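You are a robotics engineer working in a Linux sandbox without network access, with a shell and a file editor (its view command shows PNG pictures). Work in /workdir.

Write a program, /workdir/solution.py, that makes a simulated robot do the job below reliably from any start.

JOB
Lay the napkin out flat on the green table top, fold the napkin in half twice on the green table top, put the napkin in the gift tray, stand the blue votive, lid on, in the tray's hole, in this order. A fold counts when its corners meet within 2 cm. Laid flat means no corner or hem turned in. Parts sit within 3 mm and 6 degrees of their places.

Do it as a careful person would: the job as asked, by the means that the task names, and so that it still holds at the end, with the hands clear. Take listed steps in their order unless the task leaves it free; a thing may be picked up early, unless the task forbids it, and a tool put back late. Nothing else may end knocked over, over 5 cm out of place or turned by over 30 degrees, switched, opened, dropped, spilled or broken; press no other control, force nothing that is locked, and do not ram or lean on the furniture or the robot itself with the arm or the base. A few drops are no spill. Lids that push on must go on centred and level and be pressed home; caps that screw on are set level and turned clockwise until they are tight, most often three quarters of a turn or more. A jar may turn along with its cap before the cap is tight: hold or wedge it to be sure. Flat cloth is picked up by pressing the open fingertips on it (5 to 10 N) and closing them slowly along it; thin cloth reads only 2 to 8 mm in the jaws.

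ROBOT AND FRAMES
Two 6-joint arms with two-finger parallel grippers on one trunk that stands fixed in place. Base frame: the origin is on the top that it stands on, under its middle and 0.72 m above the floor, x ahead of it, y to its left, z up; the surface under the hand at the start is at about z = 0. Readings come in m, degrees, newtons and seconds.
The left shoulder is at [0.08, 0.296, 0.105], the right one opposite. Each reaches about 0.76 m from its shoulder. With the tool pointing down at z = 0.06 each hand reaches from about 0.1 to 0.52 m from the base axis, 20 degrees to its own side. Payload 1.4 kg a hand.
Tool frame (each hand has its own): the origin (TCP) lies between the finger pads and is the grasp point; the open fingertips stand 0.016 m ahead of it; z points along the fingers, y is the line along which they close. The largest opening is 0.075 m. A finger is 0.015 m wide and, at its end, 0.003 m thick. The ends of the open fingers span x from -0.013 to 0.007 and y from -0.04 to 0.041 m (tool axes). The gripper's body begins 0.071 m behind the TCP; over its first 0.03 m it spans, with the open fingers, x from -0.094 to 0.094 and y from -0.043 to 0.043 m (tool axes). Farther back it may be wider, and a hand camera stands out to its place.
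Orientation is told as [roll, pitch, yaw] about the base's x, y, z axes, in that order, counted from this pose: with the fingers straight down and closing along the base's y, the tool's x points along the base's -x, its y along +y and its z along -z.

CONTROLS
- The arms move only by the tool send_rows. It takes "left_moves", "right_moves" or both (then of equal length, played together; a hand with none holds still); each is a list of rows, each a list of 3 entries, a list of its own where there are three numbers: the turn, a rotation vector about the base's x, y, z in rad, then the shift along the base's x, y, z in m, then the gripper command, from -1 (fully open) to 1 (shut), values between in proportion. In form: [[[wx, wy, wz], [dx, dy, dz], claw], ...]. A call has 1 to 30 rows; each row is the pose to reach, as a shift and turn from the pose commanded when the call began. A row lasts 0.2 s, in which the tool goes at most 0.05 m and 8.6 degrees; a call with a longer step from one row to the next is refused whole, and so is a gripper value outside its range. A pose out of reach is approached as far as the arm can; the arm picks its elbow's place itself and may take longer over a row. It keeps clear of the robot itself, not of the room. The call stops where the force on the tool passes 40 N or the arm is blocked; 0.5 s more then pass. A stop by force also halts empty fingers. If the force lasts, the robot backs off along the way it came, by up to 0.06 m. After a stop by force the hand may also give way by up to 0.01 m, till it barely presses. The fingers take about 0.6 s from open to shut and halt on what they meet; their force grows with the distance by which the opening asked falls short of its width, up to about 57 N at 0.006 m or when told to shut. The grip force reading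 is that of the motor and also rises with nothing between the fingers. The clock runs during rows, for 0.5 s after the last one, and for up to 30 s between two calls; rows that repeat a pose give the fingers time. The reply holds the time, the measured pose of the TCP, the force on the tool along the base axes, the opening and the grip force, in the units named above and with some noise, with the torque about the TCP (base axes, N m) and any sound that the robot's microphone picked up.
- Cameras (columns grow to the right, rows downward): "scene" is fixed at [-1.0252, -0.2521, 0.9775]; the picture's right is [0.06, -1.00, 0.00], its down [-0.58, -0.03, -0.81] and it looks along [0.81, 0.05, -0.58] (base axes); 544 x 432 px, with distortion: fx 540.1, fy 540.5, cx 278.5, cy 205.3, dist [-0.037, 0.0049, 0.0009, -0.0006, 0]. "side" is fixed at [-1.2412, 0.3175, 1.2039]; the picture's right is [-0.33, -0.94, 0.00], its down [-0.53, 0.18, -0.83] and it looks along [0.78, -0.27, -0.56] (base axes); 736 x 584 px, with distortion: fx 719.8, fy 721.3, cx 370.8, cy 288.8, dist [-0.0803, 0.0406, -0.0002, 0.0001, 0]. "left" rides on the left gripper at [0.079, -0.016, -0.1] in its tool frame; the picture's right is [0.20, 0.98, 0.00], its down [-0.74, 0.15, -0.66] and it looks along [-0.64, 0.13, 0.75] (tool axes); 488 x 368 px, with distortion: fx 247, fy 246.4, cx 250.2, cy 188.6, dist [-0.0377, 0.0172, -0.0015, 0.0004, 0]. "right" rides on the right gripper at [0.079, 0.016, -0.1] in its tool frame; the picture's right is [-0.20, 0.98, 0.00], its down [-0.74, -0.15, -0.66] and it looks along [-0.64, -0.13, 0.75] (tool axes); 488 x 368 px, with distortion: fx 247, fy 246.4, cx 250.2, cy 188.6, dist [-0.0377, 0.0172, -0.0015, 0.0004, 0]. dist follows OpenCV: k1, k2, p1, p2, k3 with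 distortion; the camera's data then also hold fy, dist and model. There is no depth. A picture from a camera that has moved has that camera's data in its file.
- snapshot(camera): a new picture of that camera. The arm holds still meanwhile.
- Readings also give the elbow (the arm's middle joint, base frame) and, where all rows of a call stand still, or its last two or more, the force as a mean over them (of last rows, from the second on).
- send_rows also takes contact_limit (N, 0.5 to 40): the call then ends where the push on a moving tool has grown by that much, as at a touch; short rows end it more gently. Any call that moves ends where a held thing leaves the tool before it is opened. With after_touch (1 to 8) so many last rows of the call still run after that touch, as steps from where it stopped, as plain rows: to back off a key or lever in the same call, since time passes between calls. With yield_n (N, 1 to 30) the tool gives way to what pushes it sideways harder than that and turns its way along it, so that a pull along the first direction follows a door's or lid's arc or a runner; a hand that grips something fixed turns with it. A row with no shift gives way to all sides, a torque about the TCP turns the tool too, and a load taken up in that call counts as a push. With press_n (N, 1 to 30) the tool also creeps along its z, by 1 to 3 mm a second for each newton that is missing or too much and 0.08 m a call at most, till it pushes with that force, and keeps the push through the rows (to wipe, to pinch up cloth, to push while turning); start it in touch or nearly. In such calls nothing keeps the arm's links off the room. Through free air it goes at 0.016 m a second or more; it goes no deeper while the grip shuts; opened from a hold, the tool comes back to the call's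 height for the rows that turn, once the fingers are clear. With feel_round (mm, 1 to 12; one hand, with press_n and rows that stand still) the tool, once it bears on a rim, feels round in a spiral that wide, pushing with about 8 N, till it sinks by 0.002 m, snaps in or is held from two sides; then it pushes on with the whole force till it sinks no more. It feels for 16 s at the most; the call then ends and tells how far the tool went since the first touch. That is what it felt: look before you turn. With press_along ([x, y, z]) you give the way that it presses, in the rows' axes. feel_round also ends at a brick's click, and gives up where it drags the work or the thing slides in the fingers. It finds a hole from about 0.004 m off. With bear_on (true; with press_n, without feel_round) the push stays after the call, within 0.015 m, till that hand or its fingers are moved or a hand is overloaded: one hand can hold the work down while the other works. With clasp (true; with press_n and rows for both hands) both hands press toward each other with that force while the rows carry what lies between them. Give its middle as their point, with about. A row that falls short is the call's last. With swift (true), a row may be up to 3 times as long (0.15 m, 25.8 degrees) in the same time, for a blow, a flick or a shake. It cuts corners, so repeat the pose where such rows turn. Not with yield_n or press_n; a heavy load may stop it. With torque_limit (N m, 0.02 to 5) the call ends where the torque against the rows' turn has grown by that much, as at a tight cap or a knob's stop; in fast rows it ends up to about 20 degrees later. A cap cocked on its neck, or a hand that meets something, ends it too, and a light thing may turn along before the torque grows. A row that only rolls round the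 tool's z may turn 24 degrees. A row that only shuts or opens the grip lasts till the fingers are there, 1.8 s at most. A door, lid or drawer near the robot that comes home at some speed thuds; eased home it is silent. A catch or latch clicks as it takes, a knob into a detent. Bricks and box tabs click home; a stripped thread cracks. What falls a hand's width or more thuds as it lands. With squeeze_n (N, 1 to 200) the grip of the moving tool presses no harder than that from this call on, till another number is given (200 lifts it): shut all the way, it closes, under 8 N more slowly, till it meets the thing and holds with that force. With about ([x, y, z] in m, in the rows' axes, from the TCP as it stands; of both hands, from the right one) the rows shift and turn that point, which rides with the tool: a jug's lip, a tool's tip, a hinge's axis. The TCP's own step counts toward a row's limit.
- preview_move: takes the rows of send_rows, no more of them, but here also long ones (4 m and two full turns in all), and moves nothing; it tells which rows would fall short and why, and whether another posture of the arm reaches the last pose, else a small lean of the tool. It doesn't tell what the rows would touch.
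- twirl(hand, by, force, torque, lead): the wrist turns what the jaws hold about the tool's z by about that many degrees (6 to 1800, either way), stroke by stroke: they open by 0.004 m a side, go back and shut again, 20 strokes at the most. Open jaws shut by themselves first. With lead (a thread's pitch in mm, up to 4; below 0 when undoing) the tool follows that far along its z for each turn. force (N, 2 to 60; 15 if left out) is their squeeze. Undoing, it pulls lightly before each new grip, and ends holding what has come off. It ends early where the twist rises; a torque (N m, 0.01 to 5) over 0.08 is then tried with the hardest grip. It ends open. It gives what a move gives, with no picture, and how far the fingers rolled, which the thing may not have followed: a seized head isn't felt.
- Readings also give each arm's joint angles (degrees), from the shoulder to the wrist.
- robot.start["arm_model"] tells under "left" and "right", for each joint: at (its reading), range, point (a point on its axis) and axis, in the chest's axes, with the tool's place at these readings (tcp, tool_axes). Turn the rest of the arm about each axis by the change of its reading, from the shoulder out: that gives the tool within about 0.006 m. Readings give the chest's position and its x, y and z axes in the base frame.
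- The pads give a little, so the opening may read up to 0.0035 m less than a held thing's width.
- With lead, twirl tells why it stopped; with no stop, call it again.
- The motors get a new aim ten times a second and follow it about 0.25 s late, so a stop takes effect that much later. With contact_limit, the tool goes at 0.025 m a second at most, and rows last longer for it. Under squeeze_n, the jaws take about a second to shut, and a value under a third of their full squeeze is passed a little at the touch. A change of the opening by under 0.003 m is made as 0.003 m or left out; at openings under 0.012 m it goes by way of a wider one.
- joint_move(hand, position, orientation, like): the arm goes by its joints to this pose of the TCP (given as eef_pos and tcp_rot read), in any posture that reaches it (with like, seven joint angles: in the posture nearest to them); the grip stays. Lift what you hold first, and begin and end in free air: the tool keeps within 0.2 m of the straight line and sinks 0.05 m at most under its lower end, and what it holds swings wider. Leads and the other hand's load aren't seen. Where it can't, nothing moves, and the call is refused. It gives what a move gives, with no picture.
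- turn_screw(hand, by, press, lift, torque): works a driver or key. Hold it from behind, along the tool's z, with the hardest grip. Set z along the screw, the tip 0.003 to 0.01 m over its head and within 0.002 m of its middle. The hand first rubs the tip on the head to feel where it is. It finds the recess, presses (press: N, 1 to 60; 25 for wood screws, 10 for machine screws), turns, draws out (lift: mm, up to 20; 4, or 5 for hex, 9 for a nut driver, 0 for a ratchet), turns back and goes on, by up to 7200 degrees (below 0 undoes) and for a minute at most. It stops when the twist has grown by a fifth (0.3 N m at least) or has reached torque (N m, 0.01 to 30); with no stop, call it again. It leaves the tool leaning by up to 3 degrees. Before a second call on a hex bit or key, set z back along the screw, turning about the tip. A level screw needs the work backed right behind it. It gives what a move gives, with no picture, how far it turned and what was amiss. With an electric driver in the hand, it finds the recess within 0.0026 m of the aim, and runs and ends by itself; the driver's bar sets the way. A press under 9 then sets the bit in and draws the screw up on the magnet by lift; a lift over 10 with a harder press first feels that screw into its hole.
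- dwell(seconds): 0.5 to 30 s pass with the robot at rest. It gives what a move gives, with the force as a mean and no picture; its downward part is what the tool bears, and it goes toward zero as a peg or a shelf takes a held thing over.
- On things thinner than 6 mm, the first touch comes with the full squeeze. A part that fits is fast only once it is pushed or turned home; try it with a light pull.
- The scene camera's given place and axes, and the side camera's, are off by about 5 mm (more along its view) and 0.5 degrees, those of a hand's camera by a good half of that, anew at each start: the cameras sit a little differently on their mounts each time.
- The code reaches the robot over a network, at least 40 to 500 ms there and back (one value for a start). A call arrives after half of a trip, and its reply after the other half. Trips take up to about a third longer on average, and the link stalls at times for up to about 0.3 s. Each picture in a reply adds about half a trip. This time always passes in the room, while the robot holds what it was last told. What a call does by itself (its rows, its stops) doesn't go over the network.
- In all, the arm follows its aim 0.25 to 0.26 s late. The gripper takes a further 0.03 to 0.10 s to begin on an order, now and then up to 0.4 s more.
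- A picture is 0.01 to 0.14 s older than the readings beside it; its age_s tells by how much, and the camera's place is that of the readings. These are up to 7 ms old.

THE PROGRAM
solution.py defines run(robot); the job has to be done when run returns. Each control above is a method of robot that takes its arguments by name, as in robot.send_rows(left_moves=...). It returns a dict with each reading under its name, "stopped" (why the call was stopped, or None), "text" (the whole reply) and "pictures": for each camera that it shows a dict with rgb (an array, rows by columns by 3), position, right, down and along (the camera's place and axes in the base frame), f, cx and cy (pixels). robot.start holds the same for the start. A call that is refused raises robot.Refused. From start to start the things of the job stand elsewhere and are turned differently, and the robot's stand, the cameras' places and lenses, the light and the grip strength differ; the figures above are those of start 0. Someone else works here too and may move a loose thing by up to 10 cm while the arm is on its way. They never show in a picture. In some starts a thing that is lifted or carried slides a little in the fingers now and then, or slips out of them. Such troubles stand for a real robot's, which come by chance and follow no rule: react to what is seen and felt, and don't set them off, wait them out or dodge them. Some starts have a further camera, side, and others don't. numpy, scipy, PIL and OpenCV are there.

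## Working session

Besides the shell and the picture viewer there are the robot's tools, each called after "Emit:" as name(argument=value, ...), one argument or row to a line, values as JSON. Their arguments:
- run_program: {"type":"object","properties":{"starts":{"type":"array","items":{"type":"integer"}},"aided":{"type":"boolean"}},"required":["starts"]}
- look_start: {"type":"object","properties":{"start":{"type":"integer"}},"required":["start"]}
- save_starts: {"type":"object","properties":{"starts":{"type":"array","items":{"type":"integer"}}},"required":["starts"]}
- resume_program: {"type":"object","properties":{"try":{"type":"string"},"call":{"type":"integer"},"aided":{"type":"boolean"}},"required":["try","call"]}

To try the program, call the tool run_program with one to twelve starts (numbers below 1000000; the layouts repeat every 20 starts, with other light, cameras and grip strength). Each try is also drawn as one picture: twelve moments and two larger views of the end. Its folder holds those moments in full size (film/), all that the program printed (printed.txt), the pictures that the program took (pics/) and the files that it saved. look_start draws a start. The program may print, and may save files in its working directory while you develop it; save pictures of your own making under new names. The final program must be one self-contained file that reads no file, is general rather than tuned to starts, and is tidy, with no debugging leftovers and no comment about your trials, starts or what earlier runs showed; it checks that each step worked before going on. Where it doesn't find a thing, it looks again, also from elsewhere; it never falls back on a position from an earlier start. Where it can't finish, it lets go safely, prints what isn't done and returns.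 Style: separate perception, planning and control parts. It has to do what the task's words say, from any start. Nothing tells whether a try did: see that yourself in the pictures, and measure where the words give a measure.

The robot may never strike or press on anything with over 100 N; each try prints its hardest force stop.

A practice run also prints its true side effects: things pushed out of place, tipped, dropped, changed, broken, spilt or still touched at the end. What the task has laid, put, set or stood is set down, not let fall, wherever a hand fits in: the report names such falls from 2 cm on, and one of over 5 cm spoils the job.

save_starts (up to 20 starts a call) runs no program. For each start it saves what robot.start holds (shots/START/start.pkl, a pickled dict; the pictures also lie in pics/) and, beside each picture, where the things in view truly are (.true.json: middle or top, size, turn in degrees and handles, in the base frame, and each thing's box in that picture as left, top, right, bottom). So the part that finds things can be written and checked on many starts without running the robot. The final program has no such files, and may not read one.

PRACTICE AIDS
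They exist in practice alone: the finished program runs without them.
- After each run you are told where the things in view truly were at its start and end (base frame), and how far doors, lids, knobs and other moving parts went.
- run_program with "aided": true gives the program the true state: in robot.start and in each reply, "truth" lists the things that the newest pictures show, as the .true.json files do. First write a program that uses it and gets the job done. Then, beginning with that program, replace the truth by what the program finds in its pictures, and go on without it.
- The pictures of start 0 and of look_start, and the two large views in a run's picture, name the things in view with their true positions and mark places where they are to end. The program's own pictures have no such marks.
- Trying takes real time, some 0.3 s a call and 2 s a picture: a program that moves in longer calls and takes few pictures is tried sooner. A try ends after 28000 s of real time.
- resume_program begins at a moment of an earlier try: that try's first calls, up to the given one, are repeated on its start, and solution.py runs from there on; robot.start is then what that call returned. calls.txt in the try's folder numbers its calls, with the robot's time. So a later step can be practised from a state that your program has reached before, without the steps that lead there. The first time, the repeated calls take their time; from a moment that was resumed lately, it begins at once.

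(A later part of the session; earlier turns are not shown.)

```bash
cd /workdir; cat src/a_head.py src/b_kin.py src/c_motion.py
```

```text
import itertools

import cv2
import numpy as np
from scipy import ndimage
from scipy.spatial.distance import cdist
from scipy.spatial.transform import Rotation

HANDS = ("left", "right")
OTHER = {"left": "right", "right": "left"}
SIGN = {"left": 1, "right": -1}
JOINTS = [0, 1, 3, 4, 5, 6]        # the readings list one more joint, which is fixed
TOOL_DOWN = np.diag([-1.0, 1.0, -1.0])
UP = np.array([0.0, 0.0, 1.0])
TIP = np.array([-0.002, 0.0, 0.016])   # middle of the fingertips, tool frame
FINGER_WIDTH = 0.015
FULL_OPENING = 0.075


class Unfinished(Exception):
    """A step of the job could not be done."""


def turn(vector):
    return Rotation.from_rotvec(vector).as_matrix()


def turn_vector(matrix):
    return Rotation.from_matrix(matrix).as_rotvec()


def unit(v):
    v = np.asarray(v, float)
    return v / (np.linalg.norm(v) + 1e-12)


def heading(angle):
    return np.array([np.cos(angle), np.sin(angle)])


def bearing(v):
    return float(np.arctan2(v[1], v[0]))


def left_of(v):
    return np.array([-v[1], v[0]])


def crossing(a, along_a, b, along_b):
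    return a + along_a * np.linalg.solve(np.c_[along_a, along_b], b - a)[0]


def wrap(angle, period=2 * np.pi):
    return (angle + period / 2) % period - period / 2


def at_height(xy, z):
    return np.array([xy[0], xy[1], z], float)


def tool_axes(yaw, lean=(0.0, 0.0)):
    """Fingers down, turned by yaw, then leant so that they point toward `lean` (its length in rad)."""
    return turn([lean[1], -lean[0], 0.0]) @ turn(UP * yaw) @ TOOL_DOWN


def yaw_of(axes):
    """The yaw of the tool once its lean is taken out."""
    tilt = unit(np.cross(-UP, axes[:, 2])) * np.arccos(np.clip(-axes[2, 2], -1, 1))
    return bearing(-(turn(-tilt) @ axes)[:, 0])


def claw_for(opening):
    return float(np.clip(1.0 - 2.0 * opening / FULL_OPENING, -1.0, 1.0))


def tip_over(xy, z, axes):
    """Where the middle of the fingertips is when their lowest part is above `xy` at height z."""
    return at_height(xy, z) + axes[:, 0] * np.clip(axes[2, 0] / 0.2, -1, 1) * FINGER_WIDTH / 2


class Pose:
    """Where a thing's underside is and how the thing is turned; `fit` is the share of its outline that was seen there."""

    def __init__(self, place, axes=np.eye(3), fit=0.0):
        self.place, self.axes, self.fit = np.array(place, float), axes, fit

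    def at(self, points):
        return self.place + np.asarray(points) @ self.axes.T

    def within(self, frame):
        return Pose(frame.axes.T @ (self.place - frame.place), frame.axes.T @ self.axes, self.fit)

    def carried_by(self, frame):
        return Pose(frame.at(self.place), frame.axes @ self.axes, self.fit)

    @property
    def tilt(self):
        return float(np.arccos(np.clip(self.axes[2, 2], -1, 1)))
class Chain:
    """Kinematics of one arm, and the balls that stand for its links. Joint angles may be stacks."""

    # centre (tool frame) and radius: fingers, their rails, the gripper's body and the camera
    HAND_BALLS = np.array([
        [0.002, 0.024, -0.022, 0.022], [0.002, -0.024, -0.022, 0.022],
        [-0.022, 0.042, -0.055, 0.027], [-0.022, -0.042, -0.055, 0.027],
        [-0.078, 0.041, -0.064, 0.019], [-0.078, -0.041, -0.064, 0.019],
        [-0.054, 0.000, -0.093, 0.039], [0.080, 0.0, -0.106, 0.027], [0.030, 0.0, -0.115, 0.017]])

    def __init__(self, model, chest):
        self.rest = np.radians(np.array(model["at"])[JOINTS])
        limits = np.radians(np.array(model["range"])[JOINTS])
        self.low, self.high = limits[:, 0], limits[:, 1]
        self.points = np.array(model["point"])[JOINTS] + chest
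        axes = np.array(model["axis"])[JOINTS]
        self.axes = axes / np.linalg.norm(axes, axis=1, keepdims=True)
        self.skew = np.array([np.cross(np.eye(3), a) for a in self.axes])
        self.skew2 = self.skew @ self.skew
        self.tcp = np.array(model["tcp"]) + chest
        u, _, vt = np.linalg.svd(np.array(model["tool_axes"]).T)
        self.tool = u @ vt
        self.foot = self.points[0][:2]
        self.sense = np.sign(self.axes[0, 2])        # the two arms count their turns in opposite ways
        shoulder, elbow, wrist, motor, roll = self.points[1:]
        outward = unit(self.axes[4] * (self.axes[4] @ (motor - roll)))
        balls = [(shoulder + (elbow - shoulder) * s, 0.042, 1) for s in (0.25, 0.45, 0.7)]
        balls += [(elbow, 0.055, 1)] + [(elbow + (wrist - elbow) * s, 0.045, 2) for s in (0.35, 0.7)]
        balls += [(wrist, 0.05, 2), (motor + 0.025 * outward, 0.041, 3), (roll, 0.038, 4)]
        balls += [(self.tcp + self.tool @ b[:3], b[3], 5) for b in self.HAND_BALLS]
        self.ball_centre, self.ball_radius, self.ball_link = (np.array(column) for column in zip(*balls))
        self.ball_finger = np.isin(np.arange(len(balls)), len(balls) - len(self.HAND_BALLS) + np.arange(2))

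    def frames(self, q):
        """The turn and shift of each link from where it is at the model's readings."""
        change = (q - self.rest)[..., None, None]
        spins = np.eye(3) + np.sin(change) * self.skew + (1 - np.cos(change)) * self.skew2
        slides = self.points[:, :, None] - spins @ self.points[:, :, None]
        turns, shifts = spins.copy(), slides.copy()
        for i in range(1, 6):
            shifts[..., i, :, :] = shifts[..., i - 1, :, :] + turns[..., i - 1, :, :] @ slides[..., i, :, :]
            turns[..., i, :, :] = turns[..., i - 1, :, :] @ spins[..., i, :, :]
        return turns, shifts[..., 0]

    def pose(self, q):
        turns, shifts = self.frames(q)
        return turns[..., 5, :, :] @ self.tcp + shifts[..., 5, :], turns[..., 5, :, :] @ self.tool

    def state(self, q, base=0.0):
        """TCP, tool axes, a point and the direction of each joint's axis, and the balls' centres."""
        turns, shifts = self.frames(q)
        shifts = shifts + base
        points = (turns @ self.points[:, :, None])[..., 0] + shifts
        axes = (turns @ self.axes[:, :, None])[..., 0]
        balls = (turns[..., self.ball_link, :, :] @ self.ball_centre[:, :, None])[..., 0] + shifts[..., self.ball_link, :]
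        hand = turns[..., 5, :, :]
        return hand @ self.tcp + shifts[..., 5, :], hand @ self.tool, points, axes, balls


class Room:
    """What the links must keep off: the table, the wall with its sill, the mast and the arms' feet."""

    SILL_DEPTH, WALL_GAP = 0.058, 0.012
    MAST_FOOT_RADIUS = 0.05

    def __init__(self, table_back, feet):
        self.table_back = table_back
        posts = [([0.014, 0.0, 0.03], [-0.19, 0.0, 0.56], 0.03), (np.zeros(3), UP * 0.008, self.MAST_FOOT_RADIUS)]
        posts += [(at_height(f, 0.0), at_height(f, 0.1), 0.06) for f in feet]
        self.roots, self.tops, self.radii = (np.array(column, float) for column in zip(*posts))
        self.margins = np.r_[0.003, 0.008, [0.016] * len(posts)]

    def gaps(self, centres, read_centres):
        """Room left between each centre and each obstacle, and the direction that leads away from it.
        The robot keeps off its own parts by where its motors read the centres to be."""
        span, offset = self.tops - self.roots, read_centres[..., None, :] - self.roots
        offset = offset - span * np.clip(np.sum(offset * span, -1) / np.sum(span * span, -1), 0, 1)[..., None]
        length = np.linalg.norm(offset, axis=-1)
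        rise = np.clip((centres[..., 2] - 0.075) / 0.07, 0, 1)        # under the sill there is room up to the wall
        depth = self.WALL_GAP + (self.SILL_DEPTH - self.WALL_GAP) * rise * rise * (3 - 2 * rise)
        slope = (self.SILL_DEPTH - self.WALL_GAP) * 6 * rise * (1 - rise) / 0.07
        planes = np.stack([centres[..., 2], self.table_back - depth - centres[..., 0]], -1)
        normals = np.stack([np.broadcast_to(UP, centres.shape), [-1.0, 0.0, 0.0] - slope[..., None] * UP], -2)
        return (np.concatenate([planes, length - self.radii], -1) - self.margins,
                np.concatenate([normals, offset / length[..., None]], -2))


class Arm:
    """One arm in true joint angles: the motors' readings plus the calibrated offsets."""

    LIMIT_MARGIN = np.radians([2.0, 2.0, 2.0, 4.5, 2.0, 2.0])
    OWN_MARGIN, NEIGHBOUR_MARGIN = 0.016, 0.012

    def __init__(self, model, chest):
        self.chain = Chain(model, chest)
        self.offset, self.base = np.zeros(6), np.zeros(3)
        self.room = None

    def limits(self):
        """The joints' ranges, less the postures that are stretched out or folded back."""
        low = np.maximum(self.chain.low + self.LIMIT_MARGIN, np.radians([-180, -42, 32, -180, 15, -180]))
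        high = np.minimum(self.chain.high - self.LIMIT_MARGIN, np.radians([180, 180, 165, 180, 165, 180]))
        return low + self.offset, high + self.offset

    def read_pose(self, q):
        return self.chain.pose(q - self.offset)

    def tip(self, q):
        position, axes = self.chain.pose(q)
        return position + self.base + axes @ TIP, axes

    def balls(self, q):
        """The balls' centres as the motors read them."""
        return self.chain.state(q - self.offset)[4]

    def facing(self, xy):
        """The yaw at which the hand faces away from its own foot."""
        return bearing(np.asarray(xy[:2]) - self.chain.foot)

    def easy_axes(self, point, yaw):
        """Tool axes at that yaw, leant away from the foot as far as the wrist needs at that place."""
        outward, outreach = heading(self.facing(point)), np.linalg.norm(point[:2] - self.chain.foot)
        lean = outward * np.clip(2.6 * (point[2] - 0.14) + 2.4 * max(outreach - 0.36, 0.0), 0.0, 1.3)
        lean[0] = max(lean[0], min(5.0 * (point[0] - self.room.table_back + 0.21), 1.0))
        return tool_axes(yaw, lean)

    def guess(self, point):
        return np.r_[self.chain.sense * self.facing(point), np.radians([15.0, 95.0, 70.0, 90.0, 0.0])]

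    def _gaps(self, q, true_balls, neighbour):
        """For the balls from the forearm on: room left to each obstacle, and the way out."""
        chain, balls = self.chain, self.balls(q)
        moving, upper = chain.ball_link >= 2, chain.ball_link == 1
        centres, radii = balls[..., moving, :], chain.ball_radius[moving, None]
        gaps, away = self.room.gaps(true_balls[..., moving, :], centres)
        gaps[..., chain.ball_finger[moving], 0] = 1.0        # the fingers may touch the table
        own_reach = np.where(chain.ball_link[moving, None] == 5, chain.ball_radius[upper] + self.OWN_MARGIN, -1.0)
        obstacles = [(balls[..., None, upper, :], own_reach)]
        if neighbour is not None:
            obstacles.append((neighbour[..., None, :, :], chain.ball_radius + self.NEIGHBOUR_MARGIN))
        for others, reach in obstacles:
            apart = centres[..., None, :] - others
            length = np.linalg.norm(apart, axis=-1)
            gaps = np.concatenate([gaps, length - reach], -1)
            away = np.concatenate([away, apart / length[..., None]], -2)
        return gaps - radii, away

    def clearance(self, q, neighbour):
        """The least room that each posture leaves; `neighbour` holds the other arm's balls."""
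        _, _, points, _, balls = self.chain.state(q, self.base)
        facing = self.chain.sense * q[..., 0]
        outreach = (points[..., 5, :2] - self.chain.foot) * np.stack([np.cos(facing), np.sin(facing)], -1)
        return np.minimum(self._gaps(q, balls, neighbour)[0].min((-1, -2)), outreach.sum(-1) - 0.06)

    def room_beside(self, q, neighbour):
        """The room between this arm's links and the other arm's balls."""
        apart = np.linalg.norm(self.balls(q)[..., None, :] - neighbour[..., None, :, :], axis=-1)
        return (apart - self.chain.ball_radius[:, None] - self.chain.ball_radius).min((-1, -2))

    def reach(self, point, axes):
        """Joint angles for a stack of tool axes with the fingertips at `point` (one, or a stack), and which of them do it."""
        low, high = self.limits()
        q = np.tile(self.guess(np.reshape(point, (-1, 3)).mean(0)), (len(axes), 1))
        q[:, 5] = wrap(q[0, 0] - self.chain.sense * np.arctan2(-axes[:, 0, 1], axes[:, 1, 1]))
        for _ in range(14):
            q = np.clip(q, low, high)
            position, tool, points, spins, _ = self.chain.state(q, self.base)
            tip = position + tool @ TIP
            error = np.c_[point - tip, 0.2 * turn_vector(axes @ np.swapaxes(tool, 1, 2))]
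            slopes = np.concatenate([np.cross(spins, tip[:, None] - points), 0.2 * spins], -1)
            step = np.linalg.solve(slopes @ np.swapaxes(slopes, 1, 2) + 1e-5 * np.eye(6), slopes @ error[..., None])[..., 0]
            q = q + step * np.minimum(1.0, 0.5 / (np.abs(step).max(1, keepdims=True) + 1e-12))
        return np.clip(q, low, high), np.linalg.norm(error, axis=1) < 0.001

    def follow(self, point, wanted, q, neighbour, stiff=1.0):
        """Joint angles near q that put the fingertips at `point`, with the tool as near to `wanted` as
        limits and obstacles allow. Returns them with the miss in metres."""
        chain, (low, high) = self.chain, self.limits()
        moving, weight = np.nonzero(chain.ball_link >= 2)[0], 0.006 * stiff

        def linearise(q):
            position, axes, points, spins, balls = chain.state(q, self.base)
            tip = position + axes @ TIP
            gaps, away = self._gaps(q, balls, neighbour)
            near = np.nonzero(gaps < 0.03)
            ball = moving[near[0]]
            pushes = np.sum(np.cross(spins, balls[ball, None] - points) * away[near][:, None], -1)
            pushes *= np.arange(6) <= chain.ball_link[ball, None]
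            error = np.r_[point - tip, weight * turn_vector(wanted @ axes.T)]
            slopes = np.vstack([np.cross(spins, tip - points).T, weight * spins.T])
            gaps = np.r_[0.5 * gaps[near], 3 * (q - low), 3 * (high - q)]
            pushes = np.vstack([0.5 * pushes, 3 * np.eye(6), -3 * np.eye(6)])
            return error @ error + np.sum(np.minimum(gaps, 0) ** 2), error, slopes, gaps, pushes

        damping, state = 2e-6, linearise(q)
        for _ in range(40):
            cost, error, slopes, gaps, pushes = state
            active = gaps < 0
            for _ in range(6):
                J = np.vstack([slopes, pushes[active]])
                step = np.linalg.solve(J.T @ J + damping * np.eye(6), J.T @ np.r_[error, -gaps[active]])
                before, active = active, gaps + pushes @ step < 0
                if np.array_equal(before, active):
                    break
            size = np.abs(step).max()
            step *= min(1.0, 0.15 / (size + 1e-12))
            trial = linearise(q + step)
            if trial[0] < cost:
                q, state, damping = q + step, trial, max(damping / 3, 2e-6)
            else:
                damping *= 8
            if size < 5e-4:
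                break
        return q, float(np.linalg.norm(state[1][:3]) - 2 * min(state[3].min(), 0.0))

    def route(self, start, goal, neighbour, floor, berth):
        """Postures through which straight moves of the joints lead to `goal`, clear of everything, with the
        fingers above `floor` and the other arm `berth` away; None if none are found."""
        def room(q):
            tip, axes = self.tip(q)
            return np.stack([self.clearance(q, None), self.room_beside(q, neighbour) - berth,
                             tip[..., 2] - 0.04 * np.abs(axes[..., 2, 1]) - floor], -1)

        def clear(a, b, samples):
            share = np.linspace(0, 1, samples + 2)[1:-1, None, None]
            allowed = np.minimum(room(a), 0) * (1 - share) + np.minimum(room(b), 0) * share - 0.003
            return np.all(room(a + (b - a) * share) > allowed, axis=(0, 2))

        def length(a, b):
            return np.linalg.norm((b - a) * [1.3, 1.0, 1.0, 0.8, 0.8, 0.6], axis=-1)

        if clear(start[None], goal[None], 30)[0]:
            return [goal]
        random = np.random.default_rng(0)
        for spread in (0.25, 0.45, 0.8):
            vias = start + (goal - start) * random.uniform(0, 1, (400, 1)) + random.normal(0, spread, (400, 6))
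            vias = np.clip(vias, *self.limits())
            vias = vias[room(vias).min(1) > 0.005]
            vias = vias[np.argsort(length(start, vias) + length(vias, goal))][:150]
            if not len(vias):
                continue
            first, last = vias[clear(start[None], vias, 12)], vias[clear(vias, goal[None], 12)]
            pairs = sorted(((a, b) for a in first[:15] for b in last[:15]),
                           key=lambda p: length(start, p[0]) + length(*p) + length(p[1], goal))
            for a, b in pairs[:60]:
                if clear(np.array([start, a, b]), np.array([a, b, goal]), 30).all():
                    return [a, b, goal]
        return None
class Move:
    """A goal for one hand: fingertip place, tool axes and opening; what is left out stays."""

    def __init__(self, point=None, axes=None, opening=None):
        self.point = None if point is None else np.asarray(point, float)
        self.axes, self.opening = axes, opening

    @classmethod
    def easy(cls, arm, point, yaw):
        """A move to the point with a yaw as near to that one as the wrist allows."""
        point = np.array(point, float)
        facing = arm.facing(point)
        return cls(point, arm.easy_axes(point, facing + np.clip(wrap(yaw - facing), -1.9, 1.9)))


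class Motion:
    """Turns goals into rows, sends them and keeps track of what is commanded."""

    ROW_SHIFT, ROW_TURN, CALL_ROWS = 0.046, np.radians(8.2), 30
    SWIFT = 0.25        # above this speed, rows are three times as long

    def __init__(self, robot, model):
        self.robot = robot
        self.reply = robot.start
        chest = np.array(robot.start["chest position"])
        self.arms = {h: Arm(model[h], chest) for h in HANDS}
        self.commanded = {h: self.read_joints(h) for h in HANDS}
        self.opening = {h: FULL_OPENING for h in HANDS}

    def reading(self, hand, name):
        return np.array(self.reply[f"{hand}_{name}"], float)

    def read_joints(self, hand):
        """The joint readings, refined by the TCP's reading, which has the finer steps."""
        chain = self.arms[hand].chain
        q = np.radians(self.reading(hand, "joint angles")[JOINTS])
        position, _, points, spins, _ = chain.state(q)
        J = np.cross(spins, position - points).T
        return q + J.T @ np.linalg.solve(J @ J.T + 0.005 * np.eye(3), self.reading(hand, "eef_pos") - position)

    def joints(self, hand):
        return self.read_joints(hand) + self.arms[hand].offset

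    def aimed_joints(self, hand):
        return self.commanded[hand] + self.arms[hand].offset

    def tip(self, hand):
        return self.arms[hand].tip(self.joints(hand))

    def aim(self, hand):
        return self.arms[hand].tip(self.aimed_joints(hand))

    def balls(self, hand):
        return self.arms[hand].balls(self.aimed_joints(hand))

    def plan(self, goals, speed=0.18, least_rows=1, start=None):
        """Rows (true joint angles, opening) for each hand along straight legs through its goals,
        and the worst miss on the way. The speed may be given for each leg."""
        goals = {h: g if isinstance(g, list) else [g] for h, g in goals.items()}
        latest = {h: self.aimed_joints(h) for h in HANDS} | (start or {})
        paths = {h: [(latest[h], self.opening[h])] for h in goals}
        wanted = {h: self.arms[h].tip(latest[h]) for h in goals}
        worst = 0.0
        for leg, pace in enumerate(np.broadcast_to(speed, max(len(g) for g in goals.values()))):
            legs, count, stride = {}, least_rows, 3 if pace > self.SWIFT else 1
            for hand, moves in goals.items():
                move = moves[leg] if leg < len(moves) else Move()
                point, axes = wanted[hand]
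                end = (point if move.point is None else move.point, axes if move.axes is None else move.axes)
                axes_at, angle = self._swing(self.arms[hand], point, axes, *end)
                opening = paths[hand][-1][1]
                legs[hand] = (point, end[0], axes_at, opening, opening if move.opening is None else move.opening)
                count = max(count, np.linalg.norm(end[0] - point) / (0.2 * pace), 1.05 * angle / (stride * self.ROW_TURN))
                wanted[hand] = end
            count = int(np.ceil(count - 1e-6))
            for share in np.arange(1, count + 1) / count:
                row = {}
                for hand, (a, b, axes_at, open_a, open_b) in legs.items():
                    neighbour = self.arms[OTHER[hand]].balls(latest[OTHER[hand]])
                    latest[hand], miss = self.arms[hand].follow(a + (b - a) * share, axes_at(share), latest[hand], neighbour)
                    row[hand] = (latest[hand], open_a + (open_b - open_a) * share)
                    worst = max(worst, miss)
                self._append(paths, row, stride)
        return {h: p[1:] for h, p in paths.items()}, worst

    @staticmethod
    def _swing(arm, start, start_axes, end, end_axes):
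        """The tool's axes along a leg, turning the way that the wrist's roll allows, and the angle."""
        def split(point, axes):
            tilt = unit(np.cross(-UP, axes[:, 2])) * np.arccos(np.clip(-axes[2, 2], -1, 1))
            facing = arm.facing(point)
            return tilt, facing + wrap(yaw_of(axes) - facing)
        (tilt_a, yaw_a), (tilt_b, yaw_b) = split(start, start_axes), split(end, end_axes)

        def axes_at(share):
            return turn(tilt_a + (tilt_b - tilt_a) * share) @ tool_axes(yaw_a + (yaw_b - yaw_a) * share)
        return axes_at, float(np.hypot(np.linalg.norm(tilt_b - tilt_a), yaw_b - yaw_a))

    def _append(self, paths, row, stride=1):
        """Adds a row, in as many parts as the limits on one step ask for."""
        for parts in range(1, 200):
            shares = np.linspace(0, 1, parts + 1)
            steps = {h: np.array([paths[h][-1][0] + (q - paths[h][-1][0]) * s for s in shares]) for h, (q, _) in row.items()}
            poses = [self.arms[h].read_pose(steps[h]) for h in row]
            if all(np.linalg.norm(np.diff(p, axis=0), axis=1).max() <= stride * self.ROW_SHIFT
                   and np.linalg.norm(turn_vector(r[1:] @ np.swapaxes(r[:-1], 1, 2)), axis=1).max() <= stride * self.ROW_TURN
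                   for p, r in poses):
                break
        for hand, (_, opening) in row.items():
            before = paths[hand][-1][1]
            paths[hand] += list(zip(steps[hand][1:], before + (opening - before) * shares[1:]))

    def play(self, paths, rest=0, slack=0.018, **options):
        """Sends the rows; returns why they were stopped, or None. The tools may end `slack` off their aims."""
        paths = {h: p + [p[-1]] * rest for h, p in paths.items()}
        for first in range(0, len(next(iter(paths.values()))), self.CALL_ROWS):
            rows, part = {}, {h: p[first:first + self.CALL_ROWS] for h, p in paths.items()}
            for hand, path in part.items():
                arm = self.arms[hand]
                p0, r0 = arm.chain.pose(self.commanded[hand])
                poses = [(*arm.read_pose(q), opening) for q, opening in path]
                rows[f"{hand}_moves"] = [[turn_vector(r @ r0.T).tolist(), (p - p0).tolist(), claw_for(opening)]
                                         for p, r, opening in poses]
            self.reply = self.robot.send_rows(**rows, **options)
            stopped = self.reply["stopped"]
            for hand, path in part.items():
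                self.commanded[hand] = path[-1][0] - self.arms[hand].offset
                self.opening[hand] = path[-1][1]
                if "press_n" not in options and not stopped and self._astray(hand) > slack:
                    stopped = "fell short"
                if self.reply["stopped"] or "out of reach" in self.reply["text"]:
                    self.commanded[hand] = self.read_joints(hand)
                elif "press_n" in options:
                    self._keep_height(hand)
            if stopped:
                return stopped
        return None

    def _keep_height(self, hand):
        """A press leaves the command at the height where the tool has come to bear."""
        arm, (point, axes) = self.arms[hand], self.aim(hand)
        q = arm.follow(at_height(point, self.tip(hand)[0][2]), axes, self.aimed_joints(hand), None)[0]
        self.commanded[hand] = q - arm.offset

    def _astray(self, hand):
        (point, axes), (aim, aim_axes) = self.tip(hand), self.aim(hand)
        return max(np.linalg.norm(point - aim), 0.18 * np.linalg.norm(turn_vector(axes @ aim_axes.T)))

    def go(self, goals, speed=0.18, least_rows=1, **options):
        """Moves the fingertips along straight legs."""
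        paths, miss = self.plan(goals, speed, least_rows)
        if np.max(speed) > self.SWIFT:
            options["swift"] = True
        return "out of reach" if miss > options.get("slack", 0.015) else self.play(paths, **options)

    def travel(self, postures, opening=None, floor=0.085):
        """Moves hands through free air to postures, by a new way if they are held up. Returns why they did not get there."""
        for berths in ((0.035, 0.012), (0.05, 0.035, 0.012)):
            stopped = self._travel(postures, opening, floor, berths)
            self.commanded.update({h: self.read_joints(h) for h in postures if self._astray(h) > 0.006})
            if stopped != "fell short":
                break
        return stopped

    def _travel(self, postures, opening, floor, berths):
        """The hands rise first if they are low, and move at the same time where that is safe."""
        low = {h: Move(at_height(self.aim(h)[0], floor + 0.01)) for h in postures if self.aim(h)[0][2] < floor}
        rises = self.plan(low, speed=0.22)[0] if low else {}
        latest = {h: rises[h][-1][0] if h in rises else self.aimed_joints(h) for h in HANDS}
        for berth, order in itertools.product(berths, itertools.permutations(postures)):
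            paths = self._in_turn(order, dict(latest), postures, opening, floor, berth)
            if paths:
                break
        else:
            return "no way"
        if len(paths) == 2:
            (first, lead), (second, follow) = paths.items()
            for delay in range(0, len(lead) + 2, 2):
                paths = self._padded({first: lead, second: follow[:1] * delay + follow})
                q, others = (np.array([row[0] for row in paths[h]]) for h in (first, second))
                room = self.arms[first].room_beside(q, self.arms[second].balls(others))
                if room.min() > min(room[0], room[-1], berth) - 0.003:
                    break
        count = len(next(iter(rises.values()), []))
        return self.play({h: rises.get(h, path[:1] * count) + path[1:] for h, path in paths.items()}, rest=1)

    def _in_turn(self, order, latest, postures, opening, floor, berth):
        """The rows by which the hands reach their postures one after the other; None if there is no way."""
        paths = {h: [(latest[h], self.opening[h])] for h in order}
        for hand in order:
            neighbour = self.arms[OTHER[hand]].balls(latest[OTHER[hand]])
            route = self.arms[hand].route(latest[hand], postures[hand], neighbour, floor, berth)
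            if route is None:
                return None
            for via in route:
                self._append(paths, {hand: (via, self.opening[hand] if opening is None else opening)})
            latest[hand] = postures[hand]
        return paths

    @staticmethod
    def _padded(paths):
        count = max(len(path) for path in paths.values())
        return {h: path + path[-1:] * (count - len(path)) for h, path in paths.items()}
```

```bash
cd /workdir; cat src/i_cloth.py src/j_grip.py
```

```text
SIDE, LAYER = 0.312, 0.0022              # the napkin, and how thick a layer of it lies
STRIPE_PERIOD, STRIPE_WIDTH = 0.039, 0.0097


class TopView:
    """A picture laid onto a level plane, one cell a millimetre; x runs along the columns."""

    CELL = 0.001

    def __init__(self, view, centre, reach, z=0.001):
        self.view, self.z = view, z
        self.origin = np.asarray(centre[:2], float) - reach
        steps = np.arange(0, 2 * reach, self.CELL)
        self.points = np.dstack(np.meshgrid(steps + self.origin[0], steps + self.origin[1], [z]))
        self.pixels = view.project(self.points).astype(np.float32)
        self.seen = view.shows(self.pixels)
        self.red, self.blue, self.light = (self.layer(x) for x in (view.colours.red, view.colours.blue, view.colours.light))

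    def layer(self, image):
        return cv2.remap(image, self.pixels, None, cv2.INTER_LINEAR)

    def at(self, layer, xy):
        return sample_at(layer.astype(np.float32, copy=False), (np.asarray(xy) - self.origin) / self.CELL)

    def outline(self, mask):
        """The mask's outer contours, anticlockwise, with points a millimetre apart."""
        loops = []
        for contour in cv2.findContours(mask.astype(np.uint8), cv2.RETR_EXTERNAL, cv2.CHAIN_APPROX_NONE)[0]:
            if len(contour) > 40:
                points = ndimage.gaussian_filter1d(contour[::-1, 0] * self.CELL + self.origin, 1.2, axis=0, mode="wrap")
                arc = np.r_[0, np.cumsum(np.linalg.norm(np.diff(points, axis=0), axis=1))]
                even = np.arange(0, arc[-1], self.CELL)
                loops.append(np.c_[np.interp(even, arc, points[:, 0]), np.interp(even, arc, points[:, 1])])
        return loops


class Corner:
    """A pointed place of the cloth's outline. `sides` are the directions of its two edges, the
    cloth lying to the left of the first; `score` tells how much it looks like a corner of the napkin."""

    def __init__(self, point, sides, score, hem=None, hemmed_side=None, eye=None):
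        self.point, self.sides, self.score = point, sides, score
        self.hem, self.hemmed_side = hem, hemmed_side     # white hem or not; the side that the stripes run along
        self.eye = eye

    @property
    def inward(self):
        return unit(self.sides.sum(0))


class ClothView(TopView):
    """The napkin in one picture."""

    def __init__(self, view, centre, reach, open_table, z=0.001):
        super().__init__(view, centre, reach, z)
        self.seen &= open_table(self.points, view.place)
        self._mend_clipping()
        orange = (self.red > 0.5) & (self.blue > -0.45 * self.red) & self.seen
        orange = cv2.morphologyEx(orange.astype(np.uint8), cv2.MORPH_OPEN, np.ones((3, 3), np.uint8))
        near = cv2.distanceTransform(1 - orange, cv2.DIST_L2, 3) < 0.016 / self.CELL
        self.cloth = ndimage.binary_opening((self.red > 0.135) & near & self.seen, iterations=2)
        self.table = self.seen & (self.red < 0.135)
        self.area = self.cloth.sum() * self.CELL ** 2

    def _mend_clipping(self):
        """Where the picture clips, white stripes lose their hue, and glare on the table looks like them."""
        level = self.layer(self.view.colours.brightest)
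        disc = cv2.getStructuringElement(cv2.MORPH_ELLIPSE, (17, 17))
        glare = cv2.morphologyEx(((level > 226) & (self.red < 0.3)).astype(np.uint8), cv2.MORPH_OPEN, disc)
        glare = ndimage.binary_dilation(glare, iterations=6) & (self.red < 0.3)
        self.red = np.where(glare, 0.0, np.maximum(self.red, 0.25 * np.clip((level - 226) / 20, 0, 1))).astype(np.float32)

    def grain(self):
        """The stripes' direction, as complex numbers with four times its angle, so that along and across are alike."""
        slope = sum(ndimage.gaussian_filter(self.red, 1.5, order) * part for order, part in (((0, 1), 1), ((1, 0), 1j)))
        return slope ** 4 / (np.abs(slope) ** 2 + 1e-12) * ndimage.binary_erosion(self.cloth, iterations=6)

    def edge_line(self, points):
        """A point and the direction of the line through a piece of outline, and how far the piece strays from it."""
        along = unit(points[-1] - points[0])
        outward, steps = np.array([along[1], -along[0]]), np.arange(-0.005, 0.0041, 0.0005)
        points = points + half_way(self.at(self.red, points[:, None] + steps[:, None] * outward), steps)[:, None] * outward
        middle = points.mean(0)
        direction = np.linalg.svd(points - middle, full_matrices=False)[2][0]
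        direction *= np.sign(direction @ along)
        return middle, direction, float(np.std((points - middle) @ left_of(direction)))

    def corners(self):
        found = []
        for loop in self.outline(self.cloth):
            ahead, behind = np.roll(loop, -11, 0) - loop, np.roll(loop, 11, 0) - loop
            angle = (np.arctan2(behind[:, 1], behind[:, 0]) - np.arctan2(ahead[:, 1], ahead[:, 0])) % (2 * np.pi)
            for i in np.nonzero((angle == ndimage.minimum_filter1d(angle, 21, mode="wrap")) & (angle < np.radians(135)))[0]:
                around = np.roll(loop, 30 - i, 0)[:61]
                outside = loop[i] + 0.006 * np.array([heading(a) for a in np.linspace(0, 6.28, 12)])
                if len(around) == 61 and self.at(self.seen, outside).min() > 0.5:
                    found.append(self._judge(around))
        return sorted(found, key=lambda c: -c.score)

    def _judge(self, around):
        """The corner at the middle of 61 points of outline."""
        (a, first, stray_a), (b, second, stray_b) = self.edge_line(around[35:50]), self.edge_line(around[11:26])
        sides, apex = np.array([first, -second]), around[30]
        angle = (bearing(sides[1]) - bearing(sides[0])) % (2 * np.pi)
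        point = apex
        if np.radians(50) < angle < np.radians(140):
            point = crossing(a, first, b, second)
        blunt = max((apex - point) @ unit(sides.sum(0)) - 0.003, 0.0)
        if blunt > 0.003:
            point = apex
        steps = np.arange(0.003, 0.046, 0.0015)
        u, v = np.meshgrid(steps, steps, indexing="ij")
        patch = point + u[..., None] * sides[0] + v[..., None] * sides[1]
        red = self.at(self.red, patch)
        whiteness = np.clip((np.percentile(red, 75) * 0.93 - red) / 0.36, 0, 1)
        weight = np.exp(-(u * u + v * v) / (2 * 0.02 ** 2)) * self.at(self.seen, patch)
        missing = np.average(red < 0.135, weights=weight + 1e-9)
        fits = []
        for hemmed_side, depth in enumerate((v, u)):
            for hem in (True, False):
                phase = wrap((depth if hem else -depth) - STRIPE_WIDTH / 2, STRIPE_PERIOD)
                phase = np.where(hem | (depth > STRIPE_WIDTH), phase, 1.0)
                white = np.clip((STRIPE_WIDTH / 2 - np.abs(phase)) / 0.004 + 0.5, 0, 1)
                fits.append((np.average(np.abs(white - whiteness), weights=weight + 1e-9), hem, hemmed_side))
        misfit, hem, hemmed_side = min(fits)
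        faults = np.array([(angle - np.pi / 2) / np.radians(14), blunt / 0.002, max(stray_a, stray_b) / 0.0009,
                           misfit / 0.2, missing / 0.2])
        corner = Corner(point, sides, float(1 / (1 + 0.25 * faults @ faults) ** 2), hem, hemmed_side, self.view.place)
        corner.faults = faults
        return corner


class ClothMap:
    """The napkin as several pictures show it together."""

    def __init__(self, centre, reach, open_table):
        self.centre, self.reach, self.open_table = centre, reach, open_table
        self.views = []

    def add(self, view):
        latest = ClothView(view, self.centre, self.reach, self.open_table)
        self.views.append(latest)
        self.table = np.any([v.table for v in self.views], axis=0)
        self.cloth = np.any([v.cloth for v in self.views], axis=0) & ~self.table
        if self.cloth.any():
            self.cloth &= largest_part(ndimage.binary_dilation(self.cloth, iterations=25))
        self.points = latest.points[self.cloth]
        self.area = self.cloth.sum() * latest.CELL ** 2

    def unseen_rim(self):
        """Points next to the cloth that no picture has shown yet."""
        grid = self.views[0]
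        rim = ndimage.binary_dilation(self.cloth, iterations=10) & ~np.any([v.seen for v in self.views], axis=0)
        points = grid.points[rim]
        return points[self.open_table(points, np.array([0.2, 0.0, 1.0]))]

    def corners(self):
        """All pictures' corners, best first, each only once."""
        kept = []
        for corner in sorted((c for v in self.views for c in v.corners()), key=lambda c: -c.score):
            if all(np.linalg.norm(corner.point - k.point) > 0.014 for k in kept):
                kept.append(corner)
        return kept

    @property
    def squarish(self):
        return self.area > 0.68 * SIDE ** 2 and self.rectangle()[1] > 0.78

    def square_corners(self):
        """The four corners of a napkin that lies nearly open, judged also by how well they fill out its quadrangle."""
        box, points, seen, found = self.quadrangle(), self.points[:, :2], self.corners(), []
        for i, vertex in enumerate(box):
            sides = np.array([unit(box[(i + 1) % 4] - vertex), unit(box[i - 1] - vertex)])
            depth = (points - vertex) @ unit(sides.sum(0))
            tip = points[depth < depth.min() + 0.002].mean(0)
            fill = 1 / (1 + (max(depth.min(), 0.0) / 0.012) ** 2)
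            near = [c for c in seen if np.linalg.norm(c.point - tip) < 0.014 or c.score > 0.5 and np.linalg.norm(c.point - vertex) < 0.07]
            if near and near[0].score > 0.5:
                found.append(near[0])
            else:
                found.append(Corner(tip, sides, fill * (0.5 + 0.6 * (near[0].score if near else 0.0))))
        return found

    def edge_likeness(self, start, end):
        """From 0 to 1: whether the cloth lies to the left of that line, with its stripes along or across it."""
        along = unit(end - start)
        share, depth = ((self.views[0].points[..., :2] - start) @ direction for direction in (along, left_of(along)))
        band = self.cloth & (depth > 0.0) & (depth < 0.05) & (share > 0.0) & (share < np.linalg.norm(end - start))
        grain = np.concatenate([view.grain()[band] for view in self.views])
        square = np.real(grain.sum() * np.exp(-4j * bearing(along))) / (np.abs(grain).sum() + 1e-9)
        return np.interp(square, [-0.5, 0.3], [0.4, 1.0]) * np.mean(depth[self.cloth] > -0.02) ** 1.5

    def edge_from(self, corner, side):
        """The outline from a corner on, along one of its sides, for as long as it leads away from it."""
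        loops = self.views[0].outline(self.cloth)
        if not loops:
            return np.zeros((0, 2))
        loop = min(loops, key=lambda points: np.linalg.norm(points - corner.point, axis=1).min())[::1 - 2 * side]
        points = np.roll(loop, -np.argmin(np.linalg.norm(loop - corner.point, axis=1)), 0)[:340]
        distance = np.linalg.norm(points - corner.point, axis=1)
        astray = np.nonzero((np.maximum.accumulate(distance) > distance + 0.006)
                            | (distance < 0.8 * np.arange(len(points)) * TopView.CELL - 0.012))[0]
        return points[:astray[0]] if len(astray) else points

    def has_moved(self, view, tolerance):
        """Whether a new picture shows bare table well inside the cloth's outline."""
        inside = cv2.distanceTransform(self.cloth.astype(np.uint8), cv2.DIST_L2, 3) > tolerance / TopView.CELL
        seen = ClothView(view, self.centre, self.reach, self.open_table)
        steep = np.linalg.norm(seen.points - view.place, axis=-1) < 1.7 * view.place[2]
        return np.sum(inside & steep & seen.table) > 300

    def rectangle(self):
        """The smallest rectangle round the cloth: its corners, anticlockwise, and the share that the cloth fills."""
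        box = cv2.boxPoints(cv2.minAreaRect(self.points[:, :2].astype(np.float32) * 1000)).astype(float) / 1000
        box = box[np.argsort([bearing(p - box.mean(0)) for p in box])]
        return box, self.area / np.prod(np.linalg.norm(box[1:3] - box[:2], axis=1) + TopView.CELL)

    def side_points(self, start, end):
        """Points of the outline near that side of the rectangle as the pictures show them, and how much each is to be trusted."""
        outward, depths = -left_of(unit(end - start)), np.arange(-0.004, 0.04, 0.001)
        thickness, steps = LAYER * min(SIDE ** 2 / self.area, 4), np.arange(-0.005, 0.0041, 0.0005)
        points, weights = [], []
        for station, view in itertools.product(np.linspace(start, end, 36)[3:-3], self.views):
            inside = view.at(self.cloth, station - depths[:, None] * outward) > 0.5
            line = station + (np.arange(0.012, -0.008, -0.001) - depths[np.argmax(inside)])[:, None] * outward
            cloth = view.at(view.cloth, line) > 0.5
            if inside.any() and cloth.any() and not cloth[0] and view.at(view.seen, line[3:]).min() > 0.5:
                edge = line[np.argmax(cloth)]
                slant = (edge - view.view.place[:2]) @ outward / view.view.place[2]
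                shift = half_way(view.at(view.red, edge + steps[:, None] * outward)[None], steps)[0]
                points.append(edge + (shift - thickness * max(slant, 0.0)) * outward)
                weights.append(1 / (1 + (slant / 0.25) ** 2) ** 2)
        return np.array(points), np.array(weights)

    def side_line(self, start, end):
        """A point and the direction of the line along the outline near that side of the rectangle."""
        along, (points, weights) = unit(end - start), self.side_points(start, end)
        if len(points) < 8:
            return start, along
        run, depth, misses = (points - start) @ along, (points - start) @ left_of(along), 0.0
        for _ in range(6):
            slope, offset = np.polyfit(run, depth, 1, w=np.sqrt(weights / np.hypot(misses, 0.001)))
            misses = depth - slope * run - offset
        return start + offset * left_of(along), unit(along + slope * left_of(along))

    def quadrangle(self):
        """Where the lines along the cloth's four sides meet: near right, far right, far left, near left."""
        box = self.rectangle()[0]
        lines = [self.side_line(start, end) for start, end in zip(box, np.roll(box, -1, 0))]
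        return np.array([crossing(*lines[i - 1], *lines[i]) for i in range(4)])
YAWS = np.radians(np.arange(0, 360, 15))


class Pinch:
    """How a hand pinches up cloth: it comes down at `place` and shifts by `gather` while it shuts.
    `corner` is the corner of the cloth that it is aimed at, if any."""

    def __init__(self, place, axes, opening, gather=(0.0, 0.0), corner=None):
        self.place, self.axes, self.opening = np.array(place[:2]), axes, opening
        self.gather, self.corner = np.array(gather), corner

    def bolder(self):
        """The same pinch, wider and farther into the cloth."""
        return Pinch(self.place + 0.3 * self.gather, self.axes, self.opening + 0.007, self.gather)


class Hold:
    """A place to pinch the cloth: the point where two edges meet, and the direction half way between them.
    The cloth will be pulled taut from there along `line`; `care` tells how much it matters to close along that."""

    OPENING = 0.036

    def __init__(self, point, inward, line, care=0.0, margin=0.014, corner=None):
        self.point, self.inward, self.line = np.array(point[:2]), inward, line
        self.care, self.margin, self.corner = care, margin, corner
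        self.normals = np.array([heading(inward - np.pi / 4), heading(inward + np.pi / 4)])

    @classmethod
    def at_corner(cls, corner, side):
        return cls(corner.point, bearing(corner.inward), bearing(corner.sides[side]), 2.5, 0.009, corner)

    def moved(self, point, angle):
        return Hold(point, self.inward + angle, self.line + angle, 0.0, self.margin)

    def gather(self, yaw):
        """How the hand moves while it shuts, so that neither finger pulls at the rest of the cloth."""
        closing = np.stack([-np.sin(yaw), np.cos(yaw)], -1)
        return self.OPENING / 2 * np.abs(closing @ self.normals.T) @ self.normals

    def open_place(self, yaw):
        return self.point + self.margin * self.normals.sum(0) + self.gather(yaw)

    def pinch(self, axes):
        yaw = yaw_of(axes)
        return Pinch(self.open_place(yaw), axes, self.OPENING, self.gather(yaw), self.corner)


class Grips:
    """The postures in which a hand has both fingertips on the table at a hold, cheapest first."""

    LEANS = np.radians([0, 8, -8, 16, -16, 24, -24, 31, -31, 38, -38, 45, -45])
    OFF_FOOT = 0.163

    def __init__(self, arm, hold):
        self.yaws = YAWS + hold.line
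        index, leans = (x.ravel() for x in np.meshgrid(np.arange(len(YAWS)), self.LEANS))
        axes = turn(self.yaws[index, None] * UP) @ TOOL_DOWN @ turn(leans[:, None] * [0.0, 1.0, 0.0])
        places = hold.open_place(self.yaws[index])
        q, reached = arm.reach(np.c_[places, np.full(len(index), 0.004)], axes)
        clearance = arm.clearance(q, None)
        costs = (leans / np.radians(28)) ** 2 + hold.care * np.cos(YAWS[index]) ** 2
        costs += 0.3 * (q[:, 5] / np.radians(100)) ** 4 + 40 * np.maximum(0.01 - clearance, 0)
        reached &= np.linalg.norm(places - 0.06 * axes[:, :2, 2] - arm.chain.foot, axis=1) > self.OFF_FOOT
        order = [i for i in np.argsort(costs) if reached[i] and clearance[i] > 0.001]
        self.q, self.axes, self.index, self.costs = q[order], axes[order], index[order], costs[order]


def paired_grips(arms, grips):
    """For each two yaws (left, right): the least cost of grips that leave room between the arms, and these grips."""
    left, right, count = grips["left"], grips["right"], len(YAWS)
    costs, choice = np.full((count, count), np.inf), np.zeros((count, count, 2), int)
    if len(left.q) and len(right.q):
        radii, a, b = arms["left"].chain.ball_radius, arms["left"].balls(left.q), arms["right"].balls(right.q)
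        apart = cdist(a.reshape(-1, 3), b.reshape(-1, 3)).reshape(len(a), len(radii), len(b), len(radii))
        room = (apart - radii[:, None, None] - radii).min((1, 3)) - Arm.NEIGHBOUR_MARGIN - 0.02
        total = np.where(room > 0, left.costs[:, None] + right.costs + 15 * np.maximum(0.02 - room, 0), np.inf)
        i, j = np.unravel_index(np.argsort(-total, axis=None), total.shape)
        costs[left.index[i], right.index[j]], choice[left.index[i], right.index[j]] = total[i, j], np.c_[i, j]
    return costs, choice


class Carry:
    """Pinches that take the cloth at `holds` and lay it down at `goals`, each hand turning with it.
    `cost` is infinite if there are none."""

    TWIST_COST = 0.4        # for a hand that turns one step more or less than the cloth

    def __init__(self, arms, holds, goals):
        self.turns = {h: goals[h].line - holds[h].line for h in HANDS}
        take, lay = ({h: Grips(arms[h], places[h]) for h in HANDS} for places in (holds, goals))
        (take_costs, take_choice), (lay_costs, lay_choice) = paired_grips(arms, take), paired_grips(arms, lay)
        for axis, hand in enumerate(HANDS):
            start, end = arms[hand].facing(holds[hand].point), arms[hand].facing(goals[hand].point)
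            wound_up = np.abs(wrap(take[hand].yaws - start) + self.turns[hand] + start - end) > np.radians(170)
            np.moveaxis(take_costs, axis, 0)[wound_up] = np.inf
        twists = list(itertools.product((0, -1, 1, -2, 2), repeat=2))
        totals = np.array([take_costs + np.roll(lay_costs, np.negative(t), (0, 1)) + self.TWIST_COST * np.dot(t, t)
                           for t in twists])
        twist, *first = np.unravel_index(np.argmin(totals), totals.shape)
        self.cost = float(totals.min())
        if np.isfinite(self.cost):
            last = (np.array(first) + twists[twist]) % len(YAWS)
            self.take = {h: holds[h].pinch(take[h].axes[i]) for h, i in zip(HANDS, take_choice[tuple(first)])}
            self.lay = {h: goals[h].pinch(lay[h].axes[i]) for h, i in zip(HANDS, lay_choice[tuple(last)])}
```

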